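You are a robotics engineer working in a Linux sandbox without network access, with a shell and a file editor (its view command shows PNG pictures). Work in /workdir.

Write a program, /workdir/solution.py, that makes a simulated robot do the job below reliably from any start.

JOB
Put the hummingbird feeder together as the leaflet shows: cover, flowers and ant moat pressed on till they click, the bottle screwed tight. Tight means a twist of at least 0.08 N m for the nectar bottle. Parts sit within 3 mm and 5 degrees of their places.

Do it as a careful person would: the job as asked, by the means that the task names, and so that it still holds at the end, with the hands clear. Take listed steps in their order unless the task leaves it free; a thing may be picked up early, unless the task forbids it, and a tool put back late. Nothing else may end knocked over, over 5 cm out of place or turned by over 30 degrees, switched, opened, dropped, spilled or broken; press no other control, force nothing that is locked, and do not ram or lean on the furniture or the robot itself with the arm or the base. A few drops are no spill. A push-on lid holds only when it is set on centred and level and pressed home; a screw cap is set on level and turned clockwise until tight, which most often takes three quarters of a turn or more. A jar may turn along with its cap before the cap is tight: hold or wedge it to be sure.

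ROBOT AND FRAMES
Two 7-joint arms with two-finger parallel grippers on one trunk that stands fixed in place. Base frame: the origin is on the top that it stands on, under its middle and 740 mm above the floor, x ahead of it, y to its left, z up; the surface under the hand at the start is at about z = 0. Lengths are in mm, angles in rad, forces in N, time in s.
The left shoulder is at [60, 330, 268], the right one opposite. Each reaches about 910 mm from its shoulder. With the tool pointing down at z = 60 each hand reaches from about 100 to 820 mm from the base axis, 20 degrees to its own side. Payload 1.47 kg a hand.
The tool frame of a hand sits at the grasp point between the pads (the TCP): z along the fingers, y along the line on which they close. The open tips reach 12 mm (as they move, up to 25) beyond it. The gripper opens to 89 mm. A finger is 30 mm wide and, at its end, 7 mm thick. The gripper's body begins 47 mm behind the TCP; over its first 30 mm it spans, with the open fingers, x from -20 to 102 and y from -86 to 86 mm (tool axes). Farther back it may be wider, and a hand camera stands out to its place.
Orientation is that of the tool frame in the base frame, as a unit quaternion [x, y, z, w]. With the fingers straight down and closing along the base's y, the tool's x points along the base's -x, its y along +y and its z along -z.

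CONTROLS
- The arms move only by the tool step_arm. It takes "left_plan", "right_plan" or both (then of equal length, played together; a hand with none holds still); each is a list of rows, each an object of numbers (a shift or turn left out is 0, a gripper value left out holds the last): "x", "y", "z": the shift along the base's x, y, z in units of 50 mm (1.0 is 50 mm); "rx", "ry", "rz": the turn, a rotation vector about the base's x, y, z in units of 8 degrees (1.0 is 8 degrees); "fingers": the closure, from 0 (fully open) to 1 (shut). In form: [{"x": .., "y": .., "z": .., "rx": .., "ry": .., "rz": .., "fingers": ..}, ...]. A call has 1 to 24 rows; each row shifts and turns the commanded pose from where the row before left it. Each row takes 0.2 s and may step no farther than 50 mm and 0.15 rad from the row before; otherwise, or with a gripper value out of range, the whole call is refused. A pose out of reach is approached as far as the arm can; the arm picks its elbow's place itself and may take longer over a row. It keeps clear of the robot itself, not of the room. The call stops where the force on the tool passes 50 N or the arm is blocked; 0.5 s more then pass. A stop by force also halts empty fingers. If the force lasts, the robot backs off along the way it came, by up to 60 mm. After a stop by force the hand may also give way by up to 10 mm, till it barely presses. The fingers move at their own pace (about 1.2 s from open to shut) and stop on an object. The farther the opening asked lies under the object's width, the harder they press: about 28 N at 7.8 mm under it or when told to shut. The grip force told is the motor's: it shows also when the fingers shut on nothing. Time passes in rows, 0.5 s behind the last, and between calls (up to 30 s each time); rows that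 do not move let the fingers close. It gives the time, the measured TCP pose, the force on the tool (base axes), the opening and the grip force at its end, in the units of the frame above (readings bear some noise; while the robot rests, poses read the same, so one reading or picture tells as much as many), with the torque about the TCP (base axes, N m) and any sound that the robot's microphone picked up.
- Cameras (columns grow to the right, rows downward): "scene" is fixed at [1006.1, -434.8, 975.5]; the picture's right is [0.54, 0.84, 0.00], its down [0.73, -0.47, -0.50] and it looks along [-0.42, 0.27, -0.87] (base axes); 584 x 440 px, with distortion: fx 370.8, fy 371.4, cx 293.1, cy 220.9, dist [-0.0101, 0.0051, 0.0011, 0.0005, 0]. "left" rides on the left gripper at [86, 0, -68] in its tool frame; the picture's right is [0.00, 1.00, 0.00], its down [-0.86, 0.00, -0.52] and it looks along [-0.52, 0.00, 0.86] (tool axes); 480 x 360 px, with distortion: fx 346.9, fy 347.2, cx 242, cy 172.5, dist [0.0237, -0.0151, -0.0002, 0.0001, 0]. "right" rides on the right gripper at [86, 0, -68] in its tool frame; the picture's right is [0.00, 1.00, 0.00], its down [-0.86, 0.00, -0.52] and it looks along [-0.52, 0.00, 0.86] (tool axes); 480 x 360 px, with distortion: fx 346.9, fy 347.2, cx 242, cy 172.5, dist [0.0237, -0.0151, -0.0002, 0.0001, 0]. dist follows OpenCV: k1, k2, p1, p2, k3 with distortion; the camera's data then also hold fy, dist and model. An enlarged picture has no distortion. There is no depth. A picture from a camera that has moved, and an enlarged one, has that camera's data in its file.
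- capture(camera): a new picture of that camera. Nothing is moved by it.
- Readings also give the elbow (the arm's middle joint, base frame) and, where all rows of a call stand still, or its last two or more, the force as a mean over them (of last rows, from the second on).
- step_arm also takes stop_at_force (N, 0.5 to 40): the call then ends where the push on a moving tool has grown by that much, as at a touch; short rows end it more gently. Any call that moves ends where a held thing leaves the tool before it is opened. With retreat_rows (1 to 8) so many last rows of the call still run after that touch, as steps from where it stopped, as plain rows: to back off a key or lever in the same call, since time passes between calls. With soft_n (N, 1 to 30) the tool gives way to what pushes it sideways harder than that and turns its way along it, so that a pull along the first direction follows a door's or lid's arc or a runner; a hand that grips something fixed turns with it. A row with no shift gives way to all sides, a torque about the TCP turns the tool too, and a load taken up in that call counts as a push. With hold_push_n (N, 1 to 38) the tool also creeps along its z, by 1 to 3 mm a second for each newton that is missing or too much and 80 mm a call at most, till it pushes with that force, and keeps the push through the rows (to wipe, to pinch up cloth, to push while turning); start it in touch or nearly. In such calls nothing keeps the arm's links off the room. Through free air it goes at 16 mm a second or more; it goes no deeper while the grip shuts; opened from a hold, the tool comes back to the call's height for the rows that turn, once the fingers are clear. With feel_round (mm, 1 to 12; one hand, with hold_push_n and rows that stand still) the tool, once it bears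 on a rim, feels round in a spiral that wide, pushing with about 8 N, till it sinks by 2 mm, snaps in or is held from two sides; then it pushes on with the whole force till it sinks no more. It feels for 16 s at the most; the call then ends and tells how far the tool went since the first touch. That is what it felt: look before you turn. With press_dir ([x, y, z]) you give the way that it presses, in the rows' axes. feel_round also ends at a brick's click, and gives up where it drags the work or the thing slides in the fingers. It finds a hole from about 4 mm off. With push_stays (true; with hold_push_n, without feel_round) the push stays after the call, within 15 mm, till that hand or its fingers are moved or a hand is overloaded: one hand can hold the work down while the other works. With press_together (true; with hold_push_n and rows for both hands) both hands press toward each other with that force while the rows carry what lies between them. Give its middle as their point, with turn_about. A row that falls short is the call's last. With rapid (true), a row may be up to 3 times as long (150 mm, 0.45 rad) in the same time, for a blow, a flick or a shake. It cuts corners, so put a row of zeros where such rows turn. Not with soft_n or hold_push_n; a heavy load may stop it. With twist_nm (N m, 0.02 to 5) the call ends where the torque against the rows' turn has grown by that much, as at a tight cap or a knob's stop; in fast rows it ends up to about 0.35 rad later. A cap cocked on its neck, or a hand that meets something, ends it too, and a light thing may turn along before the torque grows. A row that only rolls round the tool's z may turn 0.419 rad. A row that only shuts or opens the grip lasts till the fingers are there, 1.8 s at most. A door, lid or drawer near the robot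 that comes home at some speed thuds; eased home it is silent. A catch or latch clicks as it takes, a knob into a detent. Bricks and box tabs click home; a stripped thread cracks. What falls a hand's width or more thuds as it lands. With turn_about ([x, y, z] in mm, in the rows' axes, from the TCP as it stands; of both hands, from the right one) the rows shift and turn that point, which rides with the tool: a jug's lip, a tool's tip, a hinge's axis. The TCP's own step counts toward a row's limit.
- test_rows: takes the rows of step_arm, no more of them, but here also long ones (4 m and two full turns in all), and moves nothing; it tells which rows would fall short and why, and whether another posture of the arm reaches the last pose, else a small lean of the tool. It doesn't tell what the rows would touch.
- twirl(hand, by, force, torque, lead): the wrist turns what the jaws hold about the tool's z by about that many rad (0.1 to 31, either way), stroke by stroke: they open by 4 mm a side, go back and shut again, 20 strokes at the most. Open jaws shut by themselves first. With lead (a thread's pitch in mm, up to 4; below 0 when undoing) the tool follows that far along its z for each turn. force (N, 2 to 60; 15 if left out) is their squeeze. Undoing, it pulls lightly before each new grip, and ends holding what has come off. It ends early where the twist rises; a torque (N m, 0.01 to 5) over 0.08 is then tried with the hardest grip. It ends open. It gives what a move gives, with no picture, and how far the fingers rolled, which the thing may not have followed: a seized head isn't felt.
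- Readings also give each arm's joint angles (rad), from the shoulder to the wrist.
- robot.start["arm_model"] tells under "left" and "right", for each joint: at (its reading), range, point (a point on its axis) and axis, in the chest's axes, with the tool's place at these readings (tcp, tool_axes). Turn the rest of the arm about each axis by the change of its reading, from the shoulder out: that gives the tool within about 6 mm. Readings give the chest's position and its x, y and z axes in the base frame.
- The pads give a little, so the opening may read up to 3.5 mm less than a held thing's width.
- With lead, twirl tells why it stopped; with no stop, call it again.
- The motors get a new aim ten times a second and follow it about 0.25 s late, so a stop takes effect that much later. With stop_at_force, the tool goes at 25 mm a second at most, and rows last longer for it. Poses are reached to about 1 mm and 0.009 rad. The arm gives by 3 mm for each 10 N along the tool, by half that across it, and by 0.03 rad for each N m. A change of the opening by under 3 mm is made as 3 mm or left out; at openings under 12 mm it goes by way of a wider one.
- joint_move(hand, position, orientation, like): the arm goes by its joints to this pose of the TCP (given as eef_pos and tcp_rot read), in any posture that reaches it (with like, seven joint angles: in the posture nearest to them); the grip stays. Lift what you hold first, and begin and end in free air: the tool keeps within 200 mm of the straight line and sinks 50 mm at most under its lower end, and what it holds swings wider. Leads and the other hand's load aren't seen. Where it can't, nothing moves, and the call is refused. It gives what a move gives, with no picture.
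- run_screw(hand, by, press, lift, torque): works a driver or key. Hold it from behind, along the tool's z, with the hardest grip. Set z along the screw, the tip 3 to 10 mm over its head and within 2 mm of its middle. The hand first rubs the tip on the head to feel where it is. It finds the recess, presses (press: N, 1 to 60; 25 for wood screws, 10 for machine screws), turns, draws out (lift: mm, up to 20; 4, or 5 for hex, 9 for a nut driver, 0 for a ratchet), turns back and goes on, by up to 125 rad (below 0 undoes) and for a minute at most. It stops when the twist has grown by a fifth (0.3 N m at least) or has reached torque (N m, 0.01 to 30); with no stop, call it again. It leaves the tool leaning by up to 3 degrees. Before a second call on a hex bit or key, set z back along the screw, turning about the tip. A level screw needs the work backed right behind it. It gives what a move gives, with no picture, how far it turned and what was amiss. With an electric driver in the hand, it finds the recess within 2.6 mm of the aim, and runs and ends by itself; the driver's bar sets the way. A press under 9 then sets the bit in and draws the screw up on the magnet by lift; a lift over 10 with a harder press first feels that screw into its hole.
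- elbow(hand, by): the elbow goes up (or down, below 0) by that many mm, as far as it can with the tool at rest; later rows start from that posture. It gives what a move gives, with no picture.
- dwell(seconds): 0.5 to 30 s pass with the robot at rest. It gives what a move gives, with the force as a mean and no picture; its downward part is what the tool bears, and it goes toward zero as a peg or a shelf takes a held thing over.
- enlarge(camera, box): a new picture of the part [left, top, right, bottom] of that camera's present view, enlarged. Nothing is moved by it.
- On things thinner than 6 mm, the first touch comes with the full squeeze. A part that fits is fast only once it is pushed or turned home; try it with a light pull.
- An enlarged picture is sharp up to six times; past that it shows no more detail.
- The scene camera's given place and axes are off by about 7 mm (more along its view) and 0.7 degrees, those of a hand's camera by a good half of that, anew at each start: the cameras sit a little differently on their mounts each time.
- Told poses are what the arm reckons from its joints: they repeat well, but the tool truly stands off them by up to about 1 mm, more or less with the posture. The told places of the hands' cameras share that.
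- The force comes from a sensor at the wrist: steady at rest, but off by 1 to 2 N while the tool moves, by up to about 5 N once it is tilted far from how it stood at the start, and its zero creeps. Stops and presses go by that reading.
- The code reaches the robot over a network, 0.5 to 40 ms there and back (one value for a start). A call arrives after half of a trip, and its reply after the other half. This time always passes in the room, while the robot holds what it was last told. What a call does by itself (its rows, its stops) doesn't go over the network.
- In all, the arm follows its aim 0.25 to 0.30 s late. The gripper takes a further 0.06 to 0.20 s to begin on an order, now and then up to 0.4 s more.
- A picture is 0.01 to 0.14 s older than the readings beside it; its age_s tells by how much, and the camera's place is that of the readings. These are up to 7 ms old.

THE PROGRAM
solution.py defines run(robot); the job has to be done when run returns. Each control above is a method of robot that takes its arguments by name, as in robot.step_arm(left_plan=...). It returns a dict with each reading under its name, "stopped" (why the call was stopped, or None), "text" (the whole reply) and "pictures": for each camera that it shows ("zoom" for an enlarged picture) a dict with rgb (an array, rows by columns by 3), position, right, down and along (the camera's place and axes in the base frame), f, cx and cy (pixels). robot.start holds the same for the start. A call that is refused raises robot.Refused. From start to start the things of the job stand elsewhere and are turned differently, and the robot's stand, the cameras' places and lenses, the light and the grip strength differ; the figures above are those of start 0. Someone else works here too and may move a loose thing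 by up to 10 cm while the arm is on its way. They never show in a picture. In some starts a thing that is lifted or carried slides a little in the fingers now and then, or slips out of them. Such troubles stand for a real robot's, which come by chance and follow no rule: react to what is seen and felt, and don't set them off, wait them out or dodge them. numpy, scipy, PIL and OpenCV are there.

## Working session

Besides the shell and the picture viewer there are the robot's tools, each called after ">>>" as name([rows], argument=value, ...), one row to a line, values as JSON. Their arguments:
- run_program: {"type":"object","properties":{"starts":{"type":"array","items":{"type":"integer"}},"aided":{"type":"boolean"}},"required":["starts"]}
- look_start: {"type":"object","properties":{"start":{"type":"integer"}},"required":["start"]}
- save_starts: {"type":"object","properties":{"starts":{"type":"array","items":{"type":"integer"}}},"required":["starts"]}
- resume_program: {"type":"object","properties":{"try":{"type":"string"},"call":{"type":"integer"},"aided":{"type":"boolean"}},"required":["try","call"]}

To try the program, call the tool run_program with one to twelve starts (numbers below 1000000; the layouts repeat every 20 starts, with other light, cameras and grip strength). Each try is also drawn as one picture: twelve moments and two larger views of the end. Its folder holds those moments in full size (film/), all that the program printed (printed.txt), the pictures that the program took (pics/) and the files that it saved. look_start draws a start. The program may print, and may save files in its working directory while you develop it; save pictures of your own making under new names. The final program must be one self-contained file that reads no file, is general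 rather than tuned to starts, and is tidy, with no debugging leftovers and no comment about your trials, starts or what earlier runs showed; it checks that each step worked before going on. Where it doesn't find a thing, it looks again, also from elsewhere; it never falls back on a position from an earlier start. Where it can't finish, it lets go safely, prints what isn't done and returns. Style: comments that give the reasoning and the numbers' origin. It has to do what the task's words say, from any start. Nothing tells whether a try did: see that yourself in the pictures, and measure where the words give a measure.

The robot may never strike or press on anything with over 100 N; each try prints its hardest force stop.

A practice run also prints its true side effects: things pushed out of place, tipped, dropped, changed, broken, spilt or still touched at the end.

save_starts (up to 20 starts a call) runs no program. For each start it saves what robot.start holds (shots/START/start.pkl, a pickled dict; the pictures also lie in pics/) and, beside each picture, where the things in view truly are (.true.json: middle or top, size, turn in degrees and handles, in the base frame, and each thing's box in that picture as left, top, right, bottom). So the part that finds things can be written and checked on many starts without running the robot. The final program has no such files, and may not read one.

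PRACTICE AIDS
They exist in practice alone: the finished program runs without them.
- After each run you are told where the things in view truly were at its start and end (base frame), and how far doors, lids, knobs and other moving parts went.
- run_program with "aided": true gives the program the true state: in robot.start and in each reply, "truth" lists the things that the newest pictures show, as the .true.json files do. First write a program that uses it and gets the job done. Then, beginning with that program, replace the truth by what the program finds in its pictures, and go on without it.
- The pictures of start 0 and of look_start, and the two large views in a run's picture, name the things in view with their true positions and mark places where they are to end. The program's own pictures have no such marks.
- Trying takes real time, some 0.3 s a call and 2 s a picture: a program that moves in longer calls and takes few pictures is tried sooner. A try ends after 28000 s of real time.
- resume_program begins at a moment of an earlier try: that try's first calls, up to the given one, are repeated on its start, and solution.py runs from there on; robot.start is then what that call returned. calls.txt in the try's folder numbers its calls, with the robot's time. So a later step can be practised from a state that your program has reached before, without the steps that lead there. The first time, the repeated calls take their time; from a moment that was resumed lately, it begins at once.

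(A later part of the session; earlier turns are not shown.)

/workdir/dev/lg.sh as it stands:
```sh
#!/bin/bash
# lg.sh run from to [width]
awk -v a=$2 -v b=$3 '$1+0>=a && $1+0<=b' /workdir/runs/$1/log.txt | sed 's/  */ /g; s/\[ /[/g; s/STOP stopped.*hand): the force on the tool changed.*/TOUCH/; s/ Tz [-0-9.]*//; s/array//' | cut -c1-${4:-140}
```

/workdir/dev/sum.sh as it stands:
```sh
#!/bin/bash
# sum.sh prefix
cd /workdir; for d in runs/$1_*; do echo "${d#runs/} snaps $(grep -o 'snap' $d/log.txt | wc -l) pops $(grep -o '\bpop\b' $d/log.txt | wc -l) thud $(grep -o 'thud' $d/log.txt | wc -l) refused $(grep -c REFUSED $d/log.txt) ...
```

```bash
cd /workdir; dev/sum.sh 034; dev/lg.sh 034_start92 360 410 175 | grep -v dwell; echo; dev/lg.sh 034_start96 250 345 165 | grep -v dwell
```

```text
034_start80 snaps 6 pops 0 thud 0 refused 2 low 0 tamp 0 Tz 0.17 368.8 END cpu 37 MB 286
034_start81 snaps 6 pops 0 thud 0 refused 0 low 1 tamp 0 Tz 0.2 433.5 END cpu 43 MB 308
034_start82 snaps 6 pops 0 thud 0 refused 1 low 2 tamp 2 Tz 0.21 351.8 END cpu 26 MB 287
034_start83 snaps 6 pops 0 thud 0 refused 2 low 2 tamp 2 Tz 0.17 447.0 END cpu 66 MB 288
034_start84 snaps 6 pops 0 thud 0 refused 0 low 1 tamp 0 Tz 0.19 359.5 END cpu 28 MB 289
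034_start85 snaps 6 pops 0 thud 0 refused 0 low 1 tamp 2 Tz 0.2 367.7 END cpu 26 MB 288
034_start86 snaps 6 pops 0 thud 0 refused 0 low 1 tamp 0 Tz 0.17 363.8 END cpu 33 MB 286
034_start87 snaps 6 pops 0 thud 0 refused 0 low 0 tamp 0 Tz 0.19 318.1 END cpu 26 MB 284
034_start88 snaps 6 pops 0 thud 0 refused 1 low 0 tamp 0 Tz 0.18 362.3 END cpu 30 MB 290
034_start89 snaps 6 pops 0 thud 0 refused 0 low 3 tamp 2 Tz 0.19 379.1 END cpu 30 MB 289
034_start92 snaps 6 pops 0 thud 0 refused 0 low 2 tamp 0 Tz 0.18 427.6 END cpu 38 MB 285
034_start96 snaps 6 pops 0 thud 0 refused 0 low 1 tamp 0 Tz 0.21 443.4 END cpu 67 MB 283
360.4 #297 roll<tighten<screw l [328.3 -230.7 132.6] tilt 1 F [-1.3 0.4 11.5] w 53.6 q7 -0.06 15 
361.1 #298 roll<tighten<screw l [328.4 -231.2 132.6] tilt 1 F [-0.8 0.5 12.2] w 53.6 q7 0.03 15 
361.9 #299 roll<tighten<screw l [328.4 -231.1 132.4] tilt 1 F [-0.9 -0.8 13.4] w 53.6 q7 0.13 15 
362.9 #300 push<screw<screw_in l [327.7 -229.5 132.3] tilt 1 F [0.2 -2.1 3.9] w 53.6 q7 0.14 1.5 
364.0 #301 fingers<screw<screw_in l [327.1 -228.2 128.6] tilt 1 F [0. -0.8 0.4] w 72.4 q7 0.13 
365.2 #302 line<shift<screw l [327.3 -227.9 198.6] tilt 1 F [-0.6 -0.5 0.1] w 72.0 q7 0.15 
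366.1 #303 joint_move<leg<reach l [326.6 -228.2 238.7] tilt 1 F [-0.3 -0.2 0.5] w 72.0 q7 0.15 
369.1 #304 joint_move<leg<reach l [205.5 -337.3 176.7] tilt 1 F [-0.4 -0.4 0.5] w 72.4 q7 -1.89 
370.0 #305 joint_move<leg<reach l [204.2 -336.8 137. ] tilt 1 F [-0.8 -0.6 0.6] w 72.4 q7 -1.89 
370.0 SEE identify moat v80 [191.4 -344.1 27.8] tilt 0.0 low -0.2 share 1.00 err [1.4 2.9 -0.2] tilt 0 
370.0 PLAN moat ('left', 'grip 0', ([325.4, -224.2, 152. ]), 0.0, True) cpu 0.1
371.6 #307 fingers<pick<bring l [204.5 -337.1 137. ] tilt 1 F [-0.4 -0.7 0.4] w 69.1 q7 -1.89 
372.9 #308 joint_move<leg<reach l [190.4 -344.2 93.7] tilt 0 F [-0.6 -0.7 0.6] w 69.1 q7 -1.66 
372.9 SEE confirm moat v81 [189.3 -346.4 27.8] tilt 0.0 low -0.2 share 1.00 err [-0.7 0.6 -0.2] tilt 0 
373.7 #310 line<pick<bring l [190. -345.8 84.1] tilt 0 F [-0.5 -0.6 0.3] w 69.1 q7 -1.65 
375.3 #311 feel<pick<bring l [190.2 -346.7 63.8] tilt 0 F [-0.5 -0.3 0.5] w 69.1 q7 -1.66 left hand out of reach, approached as far as the arm can: row 2 (row 2: the arm would
375.3 PRINT the ant moat: the fingers met something on their way to the moat
379.0 #312 feel<recover<persist l [189.8 -346.5 133.7] tilt 0 F [-0.2 -0.7 0.4] w 69.1 q7 -1.71 
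381.4 #313 joint_move<leg<reach l [197.6 -361.4 137.4] tilt 1 F [-0.3 -0.6 0.8] w 69.1 q7 -0.33 
381.4 SEE identify moat v82 [190.8 -347.2 27.8] tilt 0.0 low -0.2 share 0.99 err [0.8 -0.2 -0.2] tilt 0 
381.4 PLAN moat ('left', 'grip 1', ([325.4, -224.2, 152. ]), 0.0, True) cpu 0.1
382.4 #315 fingers<pick<bring l [197.9 -361.1 136.9] tilt 1 F [-0.4 -0.5 0.5] w 69.1 q7 -0.33 
385.0 #316 joint_move<leg<reach l [205. -337.6 177.4] tilt 1 F [-0.2 -0.6 0.5] w 69.1 q7 -1.89 
389.4 #317 joint_move<leg<reach l [208. -332.8 203.4] tilt 23 F [0. -0.3 -0.1] w 69.1 q7 1.38 
390.4 #318 joint_move<leg<reach l [207.7 -333. 93.5] tilt 23 F [0.7 -0.2 -0.3] w 69.1 q7 1.47 
390.4 SEE confirm moat v83 [189.7 -345.7 27.9] tilt 0.0 low -0.1 share 1.00 err [-0.3 1.3 -0.1] tilt 0 
390.4 PRINT the ant moat: the moat has shifted too far for this grip
391.4 #320 joint_move<leg<reach l [207.4 -332.3 133.3] tilt 23 F [0.5 -0.5 -0.2] w 69.1 q7 1.42 
395.9 #321 joint_move<leg<reach l [204.6 -337.2 136.3] tilt 1 F [-0.4 -0.5 0.6] w 69.1 q7 -1.89 
395.9 SEE identify moat v84 [191.3 -345.8 27.8] tilt 0.0 low -0.2 share 1.00 err [1.3 1.2 -0.2] tilt 0 
395.9 PLAN moat ('left', 'grip 2', ([325.4, -224.2, 152. ]), 0.0, True) cpu 0.1
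397.0 #323 fingers<pick<bring l [204.6 -337.3 136.4] tilt 1 F [-0.2 -0.2 0.5] w 69.1 q7 -1.89 
398.3 #324 joint_move<leg<reach l [212.5 -338. 92.9] tilt 23 F [0.5 0.1 -0.3] w 69.1 q7 -1.39 
398.3 SEE confirm moat v85 [192.2 -345.5 27.7] tilt 0.0 low -0.3 share 0.96 err [2.2 1.5 -0.3] tilt 0 
399.2 #326 line<pick<bring l [209.7 -338.8 84.9] tilt 23 F [0.3 -0.3 0. ] w 69.1 q7 -1.43 
401.6 #327 feel<pick<bring l [192.4 -344.9 42.9] tilt 23 F [0.2 -0.2 0.4] w 69.1 q7 -1.42 
403.4 #328 fingers<pick<bring l [192.3 -344.9 42.6] tilt 23 F [0.3 0.1 0.1] w 54.0 q7 -1.42 
404.5 #329 line<lift<pick l [192.8 -344. 97. ] tilt 23 F [0.7 -0.7 -0.7] w 54.0 q7 -1.46 
404.5 HAND moat v86 d [-2.5 0.1 0.8] [-0. 0.3 0.2] share 0.94 err [0.8 0.4 -0.2] tilt 0 
405.5 #331 joint_move<leg<reach l [192. -344.2 137.7] tilt 23 F [0.2 0.1 0.3] w 54.0 q7 -1.50 
406.6 #332 joint_move<leg<reach l [327.7 -223.3 272.7] tilt 23 F [0.9 -0.3 0. ] w 54.0 q7 -1.31 
407.5 #333 joint_move<leg<reach l [327.6 -223.3 232.9] tilt 23 F [1. 0.2 -0.7] w 54.0 q7 -1.27 
407.5 HAND moat v87 d [-2.9 -0.1 1.5] [-0.5 2.5 0.3] share 0.97 err [0.2 0.3 -0.9] tilt 1 
407.5 SEE follow cover v88 [329.8 -227.7 45.1] tilt 0.0 low 30.1 share 0.88 err [2.8 0.3 0.1] tilt 0 
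407.5 SEE follow bottle v89 [328.3 -228. 104.6] tilt 0.0 low 44.6 share 0.97 err [1.3 0. -0.4] tilt 0 
409.9 #338 feel<lower<insert l [332.5 -226.8 220.6] tilt 25 F [0.3 -0.1 -0.1] w 54.0 q7 -1.25 

252.1 #223 joint_move<leg<reach l [60.5 -142.2 132.9] tilt 27 F [0.5 -0.3 0.9] w 25.4 q7 -1.40 
252.1 SEE identify bottle v66 [-17.2 -185.5 30.3] tilt 77.3 low -0.4 share 0.85 err [2.8 3.5 1.3] tilt 78 
252.1 SEE refine_board board v67 [155.3 -107.2 27.4] tilt 0.1 low -0.3 share 0.88 err [2.3 2.8 -0.6] tilt 0 
252.1 BOARD [155.3 -107.2 27.4] 0
252.1 PLAN bottle ('left', 'grip 0', ([369. , 78. , 44.5]), 0.0, True) cpu 0.2
255.8 #226 fingers<pick<bring l [59.6 -142.4 132.9] tilt 27 F [0.1 -0.1 1.1] w 71.8 q7 -1.40 
259.1 #227 joint_move<leg<reach l [129.1 -136.1 87. ] tilt 30 F [-0.4 -0.2 1.5] w 71.8 q7 -1.44 
260.6 #228 joint_move<leg<reach l [9.5 -129.1 105.2] tilt 34 F [-0.5 -0.4 1.4] w 71.8 q7 -1.64 
260.6 SEE confirm bottle v68 [-19.2 -188.5 30.7] tilt 77.2 low -0.1 share 0.88 err [0.8 0.5 1.7] tilt 78 
261.5 #230 line<pick<bring l [4.9 -137.6 97.1] tilt 34 F [-0.3 -0.3 1.9] w 71.8 q7 -1.65 
265.0 #231 feel<pick<bring l [-15.5 -173. 35.4] tilt 34 F [-0.5 -0.5 1.9] w 71.8 q7 -1.01 
266.9 #232 fingers<pick<bring l [-16. -173.2 35.8] tilt 34 F [-0.2 -0.5 1.7] w 53.4 q7 -0.97 
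268.3 #233 line<lift<pick l [-15.8 -173.2 91.1] tilt 34 F [-0.5 -0.3 1.4] w 53.4 q7 -1.78 
268.3 HAND bottle v69 d [-0.4 -0.1 1.6] [0. -0.2 -0.2] share 0.95 err [0.5 1.7 -0.6] tilt 78 
268.3 PRINT the bottle: the left hand finds no way there
299.2 #235 joint_move<leg<reach l [9.9 -129.1 106. ] tilt 34 F [-0.8 -0.2 1.2] w 53.4 q7 -1.68 
301.4 #236 joint_move<leg<reach l [129.7 -136. 87.1] tilt 30 F [-0.4 0.2 1.2] w 53.4 q7 -1.49 
302.9 #237 joint_move<leg<reach l [430.6 -116.3 79. ] tilt 34 F [0.4 0.4 1. ] w 53.4 q7 -2.03 
305.8 #238 feel<put_down<recover l [427.9 -116.7 36.3] tilt 34 F [-0.3 0.1 1.2] w 53.4 q7 -2.30 
307.0 #239 fingers<release<put_down l [428. -116.9 36.4] tilt 34 F [-0.1 0.2 1.4] w 72.5 q7 -2.30 
308.1 #240 line<release<put_down l [386.4 -92.3 106.7] tilt 34 F [0.6 0.1 1.3] w 72.5 q7 -2.01 
310.0 #241 joint_move<leg<reach l [441.3 -121.3 168.2] tilt 16 F [0.8 0.3 0.4] w 72.5 q7 -1.64 
310.0 SEE identify bottle v70 [440.2 -113.6 27. ] tilt 90.4 low -0.3 share 0.93 err [0.2 1.4 -0. ] tilt 90 
310.0 PLAN bottle ('left', 'grip 1', ([369. , 78. , 44.5]), 0.0, True) cpu 0.1
311.5 #243 fingers<pick<bring l [441.6 -121.3 168.4] tilt 15 F [0.8 0.3 0.3] w 72.5 q7 -1.64 
312.9 #244 joint_move<leg<reach l [383.9 -102.9 105.7] tilt 30 F [1.3 0.3 0.9] w 72.5 q7 -1.61 
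312.9 SEE confirm bottle v71 [439.6 -113.8 27.2] tilt 90.4 low -0.0 share 0.90 err [-0.4 1.2 0.2] tilt 90 
313.9 #246 line<pick<bring l [388.6 -104.2 96.9] tilt 30 F [0.5 0.1 1.3] w 72.5 q7 -1.63 
317.4 #247 feel<pick<bring l [425.1 -110.8 32.5] tilt 30 F [0.7 0.9 1. ] w 72.5 q7 -1.74 
319.3 #248 fingers<pick<bring l [425.3 -111. 32.6] tilt 30 F [0.1 0.9 1.2] w 53.4 q7 -1.74 
320.5 #249 line<lift<pick l [425.4 -110.7 87. ] tilt 30 F [0.5 0.5 0.6] w 52.6 q7 -1.57 
320.5 HAND bottle v72 d [-0.1 0. -0.3] [-0. 0. 0.2] share 0.22 err [-0.9 0.6 15.7] tilt 115 LOW
320.5 PRINT the bottle: the bottle is not in the fingers as it should be
322.6 #251 joint_move<leg<reach l [460.6 -87.9 73.1] tilt 30 F [0.9 0.5 1.6] w 52.6 q7 -1.56 
323.9 #252 feel<put_down<recover l [460.7 -87.1 63.3] tilt 30 F [0.3 1.2 1.4] w 52.6 q7 -1.59 TOUCH
325.1 #253 fingers<release<put_down l [460.7 -87.2 63.3] tilt 30 F [0.5 0.7 1.1] w 72.2 q7 -1.59 
326.2 #254 line<release<put_down l [418.1 -78.3 136.9] tilt 30 F [0.9 0.5 0.7] w 72.2 q7 -1.45 
328.9 #255 joint_move<leg<reach l [491.1 -117.7 160.7] tilt 2 F [0.3 0. 0.6] w 72.2 q7 0.24 
328.9 SEE identify bottle v73 [496.9 -84.9 26.9] tilt 91.0 low -0.7 share 0.92 err [0.9 -0.9 -0.1] tilt 90 
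328.9 PLAN bottle ('right', 'grip 0', ([369. , 78. , 44.5]), 0.0, True) cpu 0.1
331.2 #257 joint_move<leg<leg l [523.1 247.6 416.5] tilt 1 F [0.4 0.9 0.6] w 72.2 q7 0.35 
332.8 #258 joint_move<leg<leg l [248.7 421.2 558.2] tilt 0 F [0.6 0. 0.4] w 72.2 q7 0.44 
333.9 #259 fingers<pick<bring r [249.6 -420.8 557.6] tilt 0 F [-0.1 0.3 0.2] w 72.2 q7 -0.43 
336.8 #260 joint_move<leg<leg r [457.9 -381.6 408.2] tilt 34 F [0. 0.1 0. ] w 72.2 q7 0.73 
338.9 #261 joint_move<leg<leg r [421. -72.2 198.3] tilt 45 F [-0.1 0.3 -0.3] w 72.2 q7 1.89 
340.1 #262 joint_move<leg<reach r [421.6 -71.9 87.3] tilt 45 F [-0.5 0. -0.2] w 72.2 q7 2.36 
340.1 SEE confirm bottle v74 [495.4 -84.1 27.5] tilt 90.9 low -0.1 share 0.88 err [-0.6 -0.1 0.5] tilt 90 
341.0 #264 line<pick<bring r [427.3 -73.4 81.8] tilt 45 F [-0.2 0.1 0. ] w 72.2 q7 2.35 
344.5 #265 feel<pick<bring r [479.2 -81.1 28.6] tilt 45 F [0. 0.1 -0.1] w 72.2 q7 2.54 
```

>>> run_program(starts=[1000,1001,1003,1012,1016,1018,1011,1019,1013,1015,1010,1014], aided=true)

```text
start 1000: the program ran to its end; ended at 430 s after 353 calls; force stops 0; side effects: none; picture: runs/035_start1000/film.png
truly, at the start (base frame, mm): feeder basin middle [432.0, -124.0, 20.0], turned -155.0 degrees; perch ring middle [656.0, -168.0, 10.0], turned -83.0 degrees; feeder cover middle [872.0, -249.0, 15.0], turned -59.0 degrees; plastic flower middle [-26.0, -193.0, 13.0], turned 152.0 degrees; plastic flower middle [145.0, -29.0, 13.0], turned -149.0 degrees; plastic flower middle [273.0, -170.0, 13.0], turned 105.0 degrees; plastic flower middle [255.0, -51.0, 11.0], turned -11.0 degrees; nectar bottle middle [43.0, -188.0, 29.0], turned -134.0 degrees; ant moat middle [253.0, 2.0, 28.0], turned -83.0 degrees; feeder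 leaflet middle [459.0, 313.0, 133.0], turned -4.0 degrees; drying board middle [153.0, -109.0, 28.0], turned 0.0 degrees
truly, at the end (base frame, mm): feeder basin middle [470.0, -57.0, 20.0], turned -155.0 degrees; perch ring middle [469.0, -58.0, 28.0], turned -76.0 degrees; feeder cover middle [470.0, -57.0, 45.0], turned 14.0 degrees; plastic flower middle [447.0, -94.0, 58.0], turned -103.0 degrees; plastic flower middle [506.0, -80.0, 58.0], turned 157.0 degrees; plastic flower middle [433.0, -35.0, 58.0], turned 168.0 degrees; plastic flower middle [492.0, -21.0, 58.0], turned -175.0 degrees; nectar bottle middle [470.0, -57.0, 105.0], turned -150.0 degrees; ant moat middle [470.0, -57.0, 180.0], turned -100.0 degrees
294 the bottle: the bottle has shifted too far for this grip
430 The feeder is assembled.

start 1001: the program ran to its end; ended at 358 s after 286 calls; force stops 0; side effects: none; picture: runs/035_start1001/film.png
truly, at the start (base frame, mm): feeder basin middle [450.0, -144.0, 20.0], turned -85.0 degrees; perch ring middle [681.0, -142.0, 10.0], turned -8.0 degrees; feeder cover middle [869.0, -12.0, 15.0], turned -95.0 degrees; plastic flower middle [237.0, 52.0, 13.0], turned -54.0 degrees; plastic flower middle [361.0, 3.0, 13.0], turned -84.0 degrees; plastic flower middle [-7.0, -131.0, 25.0], turned -68.0 degrees; plastic flower middle [144.0, -121.0, 25.0], turned 65.0 degrees; nectar bottle middle [203.0, -191.0, 27.0], turned 17.0 degrees; ant moat middle [137.0, 71.0, 28.0], turned 46.0 degrees; feeder leaflet middle [513.0, 271.0, 133.0], turned -19.0 degrees; drying board middle [153.0, -110.0, 28.0], turned 0.0 degrees
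truly, at the end (base frame, mm): feeder basin middle [451.0, -150.0, 20.0], turned -94.0 degrees; perch ring middle [452.0, -149.0, 28.0], turned -55.0 degrees; feeder cover middle [451.0, -150.0, 45.0], turned 156.0 degrees; plastic flower middle [492.0, -134.0, 58.0], turned -104.0 degrees; plastic flower middle [467.0, -190.0, 58.0], turned -117.0 degrees; plastic flower middle [411.0, -165.0, 58.0], turned 131.0 degrees; plastic flower middle [436.0, -109.0, 58.0], turned -17.0 degrees; nectar bottle middle [451.0, -150.0, 105.0], turned 49.0 degrees; ant moat middle [451.0, -150.0, 180.0], turned 67.0 degrees
358 The feeder is assembled.

start 1003: the program ran to its end; ended at 749 s after 572 calls; force stops 0; side effects: none; picture: runs/035_start1003/film.png
truly, at the start (base frame, mm): feeder basin middle [377.0, -45.0, 20.0], turned -107.0 degrees; perch ring middle [614.0, 10.0, 10.0], turned 92.0 degrees; feeder cover middle [811.0, -223.0, 15.0], turned 89.0 degrees; plastic flower middle [-34.0, -161.0, 13.0], turned -63.0 degrees; plastic flower middle [193.0, -202.0, 13.0], turned 98.0 degrees; plastic flower middle [130.0, -188.0, 13.0], turned 43.0 degrees; plastic flower middle [87.0, -129.0, 24.0], turned 119.0 degrees; nectar bottle middle [142.0, 14.0, 27.0], turned 146.0 degrees; ant moat middle [242.0, 94.0, 28.0], turned -87.0 degrees; feeder leaflet middle [454.0, 196.0, 76.0], turned -48.0 degrees; drying board middle [110.0, -108.0, 28.0], turned 0.0 degrees
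truly, at the end (base frame, mm): feeder basin middle [407.0, -150.0, 20.0], turned -130.0 degrees; perch ring middle [407.0, -149.0, 28.0], turned 122.0 degrees; feeder cover middle [407.0, -150.0, 45.0], turned 48.0 degrees; plastic flower middle [136.0, -349.0, 12.0], turned -99.0 degrees; plastic flower middle [405.0, -107.0, 58.0], turned 123.0 degrees; plastic flower middle [364.0, -152.0, 58.0], turned 75.0 degrees; plastic flower middle [450.0, -148.0, 58.0], turned -19.0 degrees; nectar bottle middle [142.0, 14.0, 27.0], turned 146.0 degrees; ant moat middle [242.0, 94.0, 28.0], turned -87.0 degrees
210 the flowers: the left arm was stopped: stopped (left hand): the held thing left the tool; the commanded pose is now the measured one
227 the flowers: the left arm was stopped: stopped (left hand): the held thing left the tool; the commanded pose is now the measured one
281 the flowers: no hand gets at the flower
302 the flowers: no hand gets at the flower
359 the flowers: no hand gets at the flower
385 the flowers: no hand gets at the flower
413 the flowers: no hand gets at the flower
438 the flowers: no hand gets at the flower
464 the flowers: no hand gets at the flower
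494 the flowers: no hand gets at the flower
517 the flowers: no hand gets at the flower
546 the flowers: no hand gets at the flower
576 the flowers: no hand gets at the flower
600 the flowers: no hand gets at the flower
626 the flowers: no hand gets at the flower
658 the flowers: no hand gets at the flower
682 the flowers: no hand gets at the flower
704 the flowers: no hand gets at the flower
719 the flowers: no hand gets at the flower
748 the flowers: no hand gets at the flower
749 Not done: the flowers, the bottle, the ant moat

start 1012: the program ran to its end; ended at 398 s after 330 calls; force stops 0; side effects: none; picture: runs/035_start1012/film.png
truly, at the start (base frame, mm): feeder basin middle [262.0, -205.0, 20.0], turned -50.0 degrees; perch ring middle [359.0, -416.0, 10.0], turned 141.0 degrees; feeder cover middle [583.0, -534.0, 15.0], turned 82.0 degrees; plastic flower middle [137.0, -273.0, 13.0], turned 80.0 degrees; plastic flower middle [324.0, -106.0, 13.0], turned -165.0 degrees; plastic flower middle [41.0, -228.0, 25.0], turned 164.0 degrees; plastic flower middle [150.0, 59.0, 13.0], turned 168.0 degrees; nectar bottle middle [171.0, -121.0, 27.0], turned -170.0 degrees; ant moat middle [190.0, -347.0, 28.0], turned -173.0 degrees; feeder leaflet middle [554.0, -62.0, 133.0], turned -49.0 degrees
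truly, at the end (base frame, mm): feeder basin middle [386.0, -215.0, 20.0], turned -64.0 degrees; perch ring middle [385.0, -215.0, 28.0], turned 170.0 degrees; feeder cover middle [386.0, -215.0, 45.0], turned 130.0 degrees; plastic flower middle [428.0, -218.0, 58.0], turned 72.0 degrees; plastic flower middle [343.0, -211.0, 58.0], turned 105.0 degrees; plastic flower middle [382.0, -258.0, 58.0], turned -151.0 degrees; plastic flower middle [389.0, -172.0, 58.0], turned -114.0 degrees; nectar bottle middle [386.0, -215.0, 105.0], turned -58.0 degrees; ant moat middle [386.0, -215.0, 180.0], turned -142.0 degrees
398 The feeder is assembled.

start 1016: the program ran to its end; ended at 451 s after 376 calls; force stops 0; side effects: none; picture: runs/035_start1016/film.png
truly, at the start (base frame, mm): feeder basin middle [334.0, 47.0, 20.0], turned -179.0 degrees; perch ring middle [575.0, -171.0, 10.0], turned -141.0 degrees; feeder cover middle [870.0, -19.0, 15.0], turned -153.0 degrees; plastic flower middle [33.0, -142.0, 25.0], turned -91.0 degrees; plastic flower middle [225.0, 69.0, 13.0], turned 138.0 degrees; plastic flower middle [78.0, -168.0, 13.0], turned 64.0 degrees; plastic flower middle [507.0, 4.0, 13.0], turned 143.0 degrees; nectar bottle middle [-20.0, -189.0, 29.0], turned -49.0 degrees; ant moat middle [129.0, 12.0, 28.0], turned -111.0 degrees; feeder leaflet middle [485.0, 309.0, 133.0], turned -5.0 degrees
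truly, at the end (base frame, mm): feeder basin middle [405.0, 65.0, 20.0], turned 156.0 degrees; perch ring middle [404.0, 65.0, 28.0], turned -116.0 degrees; feeder cover middle [405.0, 65.0, 45.0], turned -43.0 degrees; plastic flower middle [403.0, 108.0, 58.0], turned -47.0 degrees; plastic flower middle [406.0, 22.0, 58.0], turned -154.0 degrees; plastic flower middle [362.0, 63.0, 58.0], turned 22.0 degrees; plastic flower middle [448.0, 66.0, 58.0], turned 146.0 degrees; nectar bottle middle [405.0, 65.0, 105.0], turned -133.0 degrees; ant moat middle [405.0, 65.0, 180.0], turned -79.0 degrees
420 the ant moat: the moat is no longer as it was
451 The feeder is assembled.

start 1018: the program ran to its end; ended at 391 s after 318 calls; force stops 0; side effects: none; picture: runs/035_start1018/film.png
truly, at the start (base frame, mm): feeder basin middle [500.0, -70.0, 20.0], turned 0.0 degrees; perch ring middle [699.0, -31.0, 10.0], turned 85.0 degrees; feeder cover middle [911.0, -180.0, 15.0], turned -168.0 degrees; plastic flower middle [221.0, 37.0, 13.0], turned 131.0 degrees; plastic flower middle [224.0, -38.0, 13.0], turned 87.0 degrees; plastic flower middle [425.0, 64.0, 13.0], turned 50.0 degrees; plastic flower middle [179.0, -206.0, 13.0], turned 8.0 degrees; nectar bottle middle [-147.0, -100.0, 26.0], turned -16.0 degrees; ant moat middle [337.0, 6.0, 28.0], turned -67.0 degrees; feeder leaflet middle [500.0, 339.0, 133.0], turned 0.0 degrees; drying board middle [203.0, -110.0, 28.0], turned 0.0 degrees
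truly, at the end (base frame, mm): feeder basin middle [514.0, -75.0, 20.0], turned -14.0 degrees; perch ring middle [513.0, -75.0, 28.0], turned 108.0 degrees; feeder cover middle [514.0, -75.0, 45.0], turned 106.0 degrees; plastic flower middle [492.0, -113.0, 58.0], turned 168.0 degrees; plastic flower middle [476.0, -54.0, 58.0], turned 37.0 degrees; plastic flower middle [535.0, -38.0, 58.0], turned 53.0 degrees; plastic flower middle [551.0, -96.0, 58.0], turned 4.0 degrees; nectar bottle middle [514.0, -75.0, 105.0], turned -112.0 degrees; ant moat middle [514.0, -75.0, 180.0], turned -98.0 degrees
86 the cover: the cover slipped out
98 the cover: the cover has shifted too far for this grip
105 the cover: the cover has shifted too far for this grip
111 the cover: no hand gets at the cover
391 The feeder is assembled.

start 1011: the program ran to its end; ended at 382 s after 354 calls; force stops 0; side effects: none; picture: runs/035_start1011/film.png
truly, at the start (base frame, mm): feeder basin middle [422.0, 135.0, 20.0], turned 154.0 degrees; perch ring middle [212.0, -82.0, 10.0], turned 97.0 degrees; feeder cover middle [18.0, 148.0, 15.0], turned -92.0 degrees; plastic flower middle [588.0, -53.0, 13.0], turned -175.0 degrees; plastic flower middle [627.0, 29.0, 13.0], turned -93.0 degrees; plastic flower middle [365.0, -45.0, 13.0], turned -21.0 degrees; plastic flower middle [800.0, 172.0, 13.0], turned -164.0 degrees; nectar bottle middle [674.0, 193.0, 28.0], turned 138.0 degrees; ant moat middle [729.0, -131.0, 28.0], turned -64.0 degrees; feeder leaflet middle [560.0, -335.0, 133.0], turned 178.0 degrees
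truly, at the end (base frame, mm): feeder basin middle [427.0, 135.0, 20.0], turned 148.0 degrees; perch ring middle [427.0, 136.0, 28.0], turned 27.0 degrees; feeder cover middle [427.0, 135.0, 45.0], turned -149.0 degrees; plastic flower middle [417.0, 94.0, 58.0], turned -150.0 degrees; plastic flower middle [437.0, 177.0, 58.0], turned -65.0 degrees; plastic flower middle [385.0, 146.0, 58.0], turned -63.0 degrees; plastic flower middle [469.0, 125.0, 58.0], turned 54.0 degrees; nectar bottle middle [427.0, 135.0, 105.0], turned 95.0 degrees; ant moat middle [427.0, 135.0, 180.0], turned -31.0 degrees
50 the ring: the ring is no longer as it was
106 the cover: the right hand finds no way there
248 the bottle: the bottle is not in the fingers as it should be
250 the bottle: the left arm was stopped: stopped (left hand): the held thing left the tool; the commanded pose is now the measured one
382 The feeder is assembled.

start 1019: the program ran to its end; ended at 404 s after 345 calls; force stops 0; side effects: none; picture: runs/035_start1019/film.png
truly, at the start (base frame, mm): feeder basin middle [254.0, 212.0, 20.0], turned -24.0 degrees; perch ring middle [356.0, -26.0, 10.0], turned -85.0 degrees; feeder cover middle [401.0, -244.0, 15.0], turned 105.0 degrees; plastic flower middle [157.0, 508.0, 13.0], turned 42.0 degrees; plastic flower middle [439.0, 398.0, 13.0], turned -150.0 degrees; plastic flower middle [167.0, 457.0, 13.0], turned 167.0 degrees; plastic flower middle [234.0, 513.0, 24.0], turned 4.0 degrees; nectar bottle middle [204.0, 616.0, 39.0], turned 23.0 degrees; ant moat middle [344.0, 454.0, 28.0], turned -85.0 degrees; feeder leaflet middle [579.0, 191.0, 133.0], turned -88.0 degrees; drying board middle [240.0, 498.0, 28.0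], turned -90.0 degrees
truly, at the end (base frame, mm): feeder basin middle [333.0, 192.0, 20.0], turned -50.0 degrees; perch ring middle [332.0, 192.0, 28.0], turned -54.0 degrees; feeder cover middle [333.0, 192.0, 45.0], turned 148.0 degrees; plastic flower middle [343.0, 150.0, 58.0], turned -98.0 degrees; plastic flower middle [323.0, 234.0, 58.0], turned 127.0 degrees; plastic flower middle [291.0, 182.0, 58.0], turned -9.0 degrees; plastic flower middle [374.0, 202.0, 58.0], turned -134.0 degrees; nectar bottle middle [333.0, 192.0, 105.0], turned 25.0 degrees; ant moat middle [333.0, 192.0, 180.0], turned -162.0 degrees
248 the flowers: the fingers met something on their way to the flower
264 the flowers: the flower is not in the fingers as it should be
404 The feeder is assembled.

start 1013: the program ran to its end; ended at 380 s after 322 calls; force stops 0; side effects: none; picture: runs/035_start1013/film.png
truly, at the start (base frame, mm): feeder basin middle [349.0, 259.0, 20.0], turned 6.0 degrees; perch ring middle [295.0, 10.0, 10.0], turned 88.0 degrees; feeder cover middle [256.0, -197.0, 15.0], turned 59.0 degrees; plastic flower middle [376.0, 448.0, 13.0], turned -171.0 degrees; plastic flower middle [101.0, 558.0, 13.0], turned -118.0 degrees; plastic flower middle [277.0, 396.0, 11.0], turned -81.0 degrees; plastic flower middle [268.0, 369.0, 13.0], turned 51.0 degrees; nectar bottle middle [113.0, 686.0, 27.0], turned 102.0 degrees; ant moat middle [171.0, 215.0, 28.0], turned 158.0 degrees; feeder leaflet middle [588.0, 273.0, 133.0], turned -96.0 degrees; drying board middle [238.0, 605.0, 28.0], turned -77.0 degrees
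truly, at the end (base frame, mm): feeder basin middle [333.0, 229.0, 20.0], turned -29.0 degrees; perch ring middle [334.0, 230.0, 28.0], turned 169.0 degrees; feeder cover middle [333.0, 229.0, 45.0], turned 105.0 degrees; plastic flower middle [355.0, 267.0, 58.0], turned 176.0 degrees; plastic flower middle [296.0, 251.0, 58.0], turned 143.0 degrees; plastic flower middle [371.0, 208.0, 58.0], turned 150.0 degrees; plastic flower middle [312.0, 192.0, 58.0], turned 25.0 degrees; nectar bottle middle [333.0, 229.0, 105.0], turned 46.0 degrees; ant moat middle [333.0, 229.0, 180.0], turned 137.0 degrees
187 the flowers: the flower is not in the fingers as it should be
260 the bottle: the left arm was stopped: stopped (left hand): the held thing left the tool; the commanded pose is now the measured one
380 The feeder is assembled.

start 1015: the program ran to its end; ended at 359 s after 303 calls; force stops 0; side effects: none; picture: runs/035_start1015/film.png
truly, at the start (base frame, mm): feeder basin middle [180.0, 6.0, 20.0], turned 19.0 degrees; perch ring middle [351.0, -200.0, 10.0], turned -92.0 degrees; feeder cover middle [232.0, -439.0, 15.0], turned -117.0 degrees; plastic flower middle [178.0, 372.0, 13.0], turned 47.0 degrees; plastic flower middle [148.0, 431.0, 11.0], turned -150.0 degrees; plastic flower middle [308.0, -60.0, 13.0], turned -76.0 degrees; plastic flower middle [421.0, 0.0, 13.0], turned 63.0 degrees; nectar bottle middle [321.0, 352.0, 27.0], turned 92.0 degrees; ant moat middle [479.0, 187.0, 28.0], turned -159.0 degrees; feeder leaflet middle [567.0, -138.0, 133.0], turned -91.0 degrees; drying board middle [240.0, 298.0, 28.0], turned -90.0 degrees
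truly, at the end (base frame, mm): feeder basin middle [239.0, 32.0, 20.0], turned 16.0 degrees; perch ring middle [240.0, 32.0, 28.0], turned -60.0 degrees; feeder cover middle [239.0, 32.0, 45.0], turned -84.0 degrees; plastic flower middle [266.0, 66.0, 58.0], turned 109.0 degrees; plastic flower middle [273.0, 5.0, 58.0], turned 136.0 degrees; plastic flower middle [206.0, 59.0, 58.0], turned -59.0 degrees; plastic flower middle [212.0, -1.0, 58.0], turned 146.0 degrees; nectar bottle middle [239.0, 32.0, 105.0], turned 41.0 degrees; ant moat middle [239.0, 32.0, 180.0], turned 162.0 degrees
359 The feeder is assembled.

start 1010: the program ran to its end; ended at 335 s after 300 calls; force stops 0; side effects: none; picture: runs/035_start1010/film.png
truly, at the start (base frame, mm): feeder basin middle [413.0, 233.0, 20.0], turned 2.0 degrees; perch ring middle [350.0, 40.0, 10.0], turned -6.0 degrees; feeder cover middle [313.0, -189.0, 15.0], turned 179.0 degrees; plastic flower middle [281.0, 266.0, 13.0], turned -21.0 degrees; plastic flower middle [388.0, 432.0, 13.0], turned -173.0 degrees; plastic flower middle [210.0, 274.0, 13.0], turned 34.0 degrees; plastic flower middle [214.0, 163.0, 13.0], turned 70.0 degrees; nectar bottle middle [138.0, 620.0, 27.0], turned 104.0 degrees; ant moat middle [383.0, 551.0, 28.0], turned 171.0 degrees; drying board middle [240.0, 498.0, 28.0], turned -90.0 degrees; feeder leaflet middle [634.0, 269.0, 133.0], turned -94.0 degrees
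truly, at the end (base frame, mm): feeder basin middle [425.0, 230.0, 20.0], turned 0.0 degrees; perch ring middle [425.0, 229.0, 28.0], turned 18.0 degrees; feeder cover middle [425.0, 230.0, 45.0], turned -138.0 degrees; plastic flower middle [423.0, 187.0, 58.0], turned 44.0 degrees; plastic flower middle [427.0, 273.0, 58.0], turned -175.0 degrees; plastic flower middle [382.0, 232.0, 58.0], turned 160.0 degrees; plastic flower middle [468.0, 228.0, 58.0], turned 93.0 degrees; nectar bottle middle [425.0, 230.0, 105.0], turned 96.0 degrees; ant moat middle [425.0, 230.0, 180.0], turned 111.0 degrees
335 The feeder is assembled.

start 1014: the program ran to its end; ended at 409 s after 343 calls; force stops 0; side effects: none; picture: runs/035_start1014/film.png
truly, at the start (base frame, mm): feeder basin middle [246.0, 232.0, 20.0], turned -74.0 degrees; perch ring middle [314.0, -7.0, 10.0], turned -106.0 degrees; feeder cover middle [345.0, -256.0, 15.0], turned -179.0 degrees; plastic flower middle [373.0, 494.0, 13.0], turned -162.0 degrees; plastic flower middle [291.0, 384.0, 25.0], turned -42.0 degrees; plastic flower middle [163.0, 692.0, 13.0], turned 60.0 degrees; plastic flower middle [416.0, 147.0, 13.0], turned 166.0 degrees; nectar bottle middle [176.0, 602.0, 27.0], turned 157.0 degrees; ant moat middle [386.0, 295.0, 28.0], turned 108.0 degrees; feeder leaflet middle [626.0, 254.0, 133.0], turned -88.0 degrees; drying board middle [269.0, 516.0, 28.0], turned -92.0 degrees
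truly, at the end (base frame, mm): feeder basin middle [296.0, 199.0, 20.0], turned -93.0 degrees; perch ring middle [296.0, 199.0, 28.0], turned -88.0 degrees; feeder cover middle [296.0, 199.0, 45.0], turned -151.0 degrees; plastic flower middle [337.0, 187.0, 58.0], turned 92.0 degrees; plastic flower middle [307.0, 241.0, 58.0], turned -112.0 degrees; plastic flower middle [284.0, 158.0, 58.0], turned 26.0 degrees; plastic flower middle [254.0, 211.0, 58.0], turned -148.0 degrees; nectar bottle middle [296.0, 199.0, 105.0], turned -27.0 degrees; ant moat middle [296.0, 199.0, 180.0], turned 113.0 degrees
131 the flowers: the left arm was stopped: stopped (left hand): the held thing left the tool; the commanded pose is now the measured one
277 the bottle: the left hand finds no way there
409 The feeder is assembled.
```

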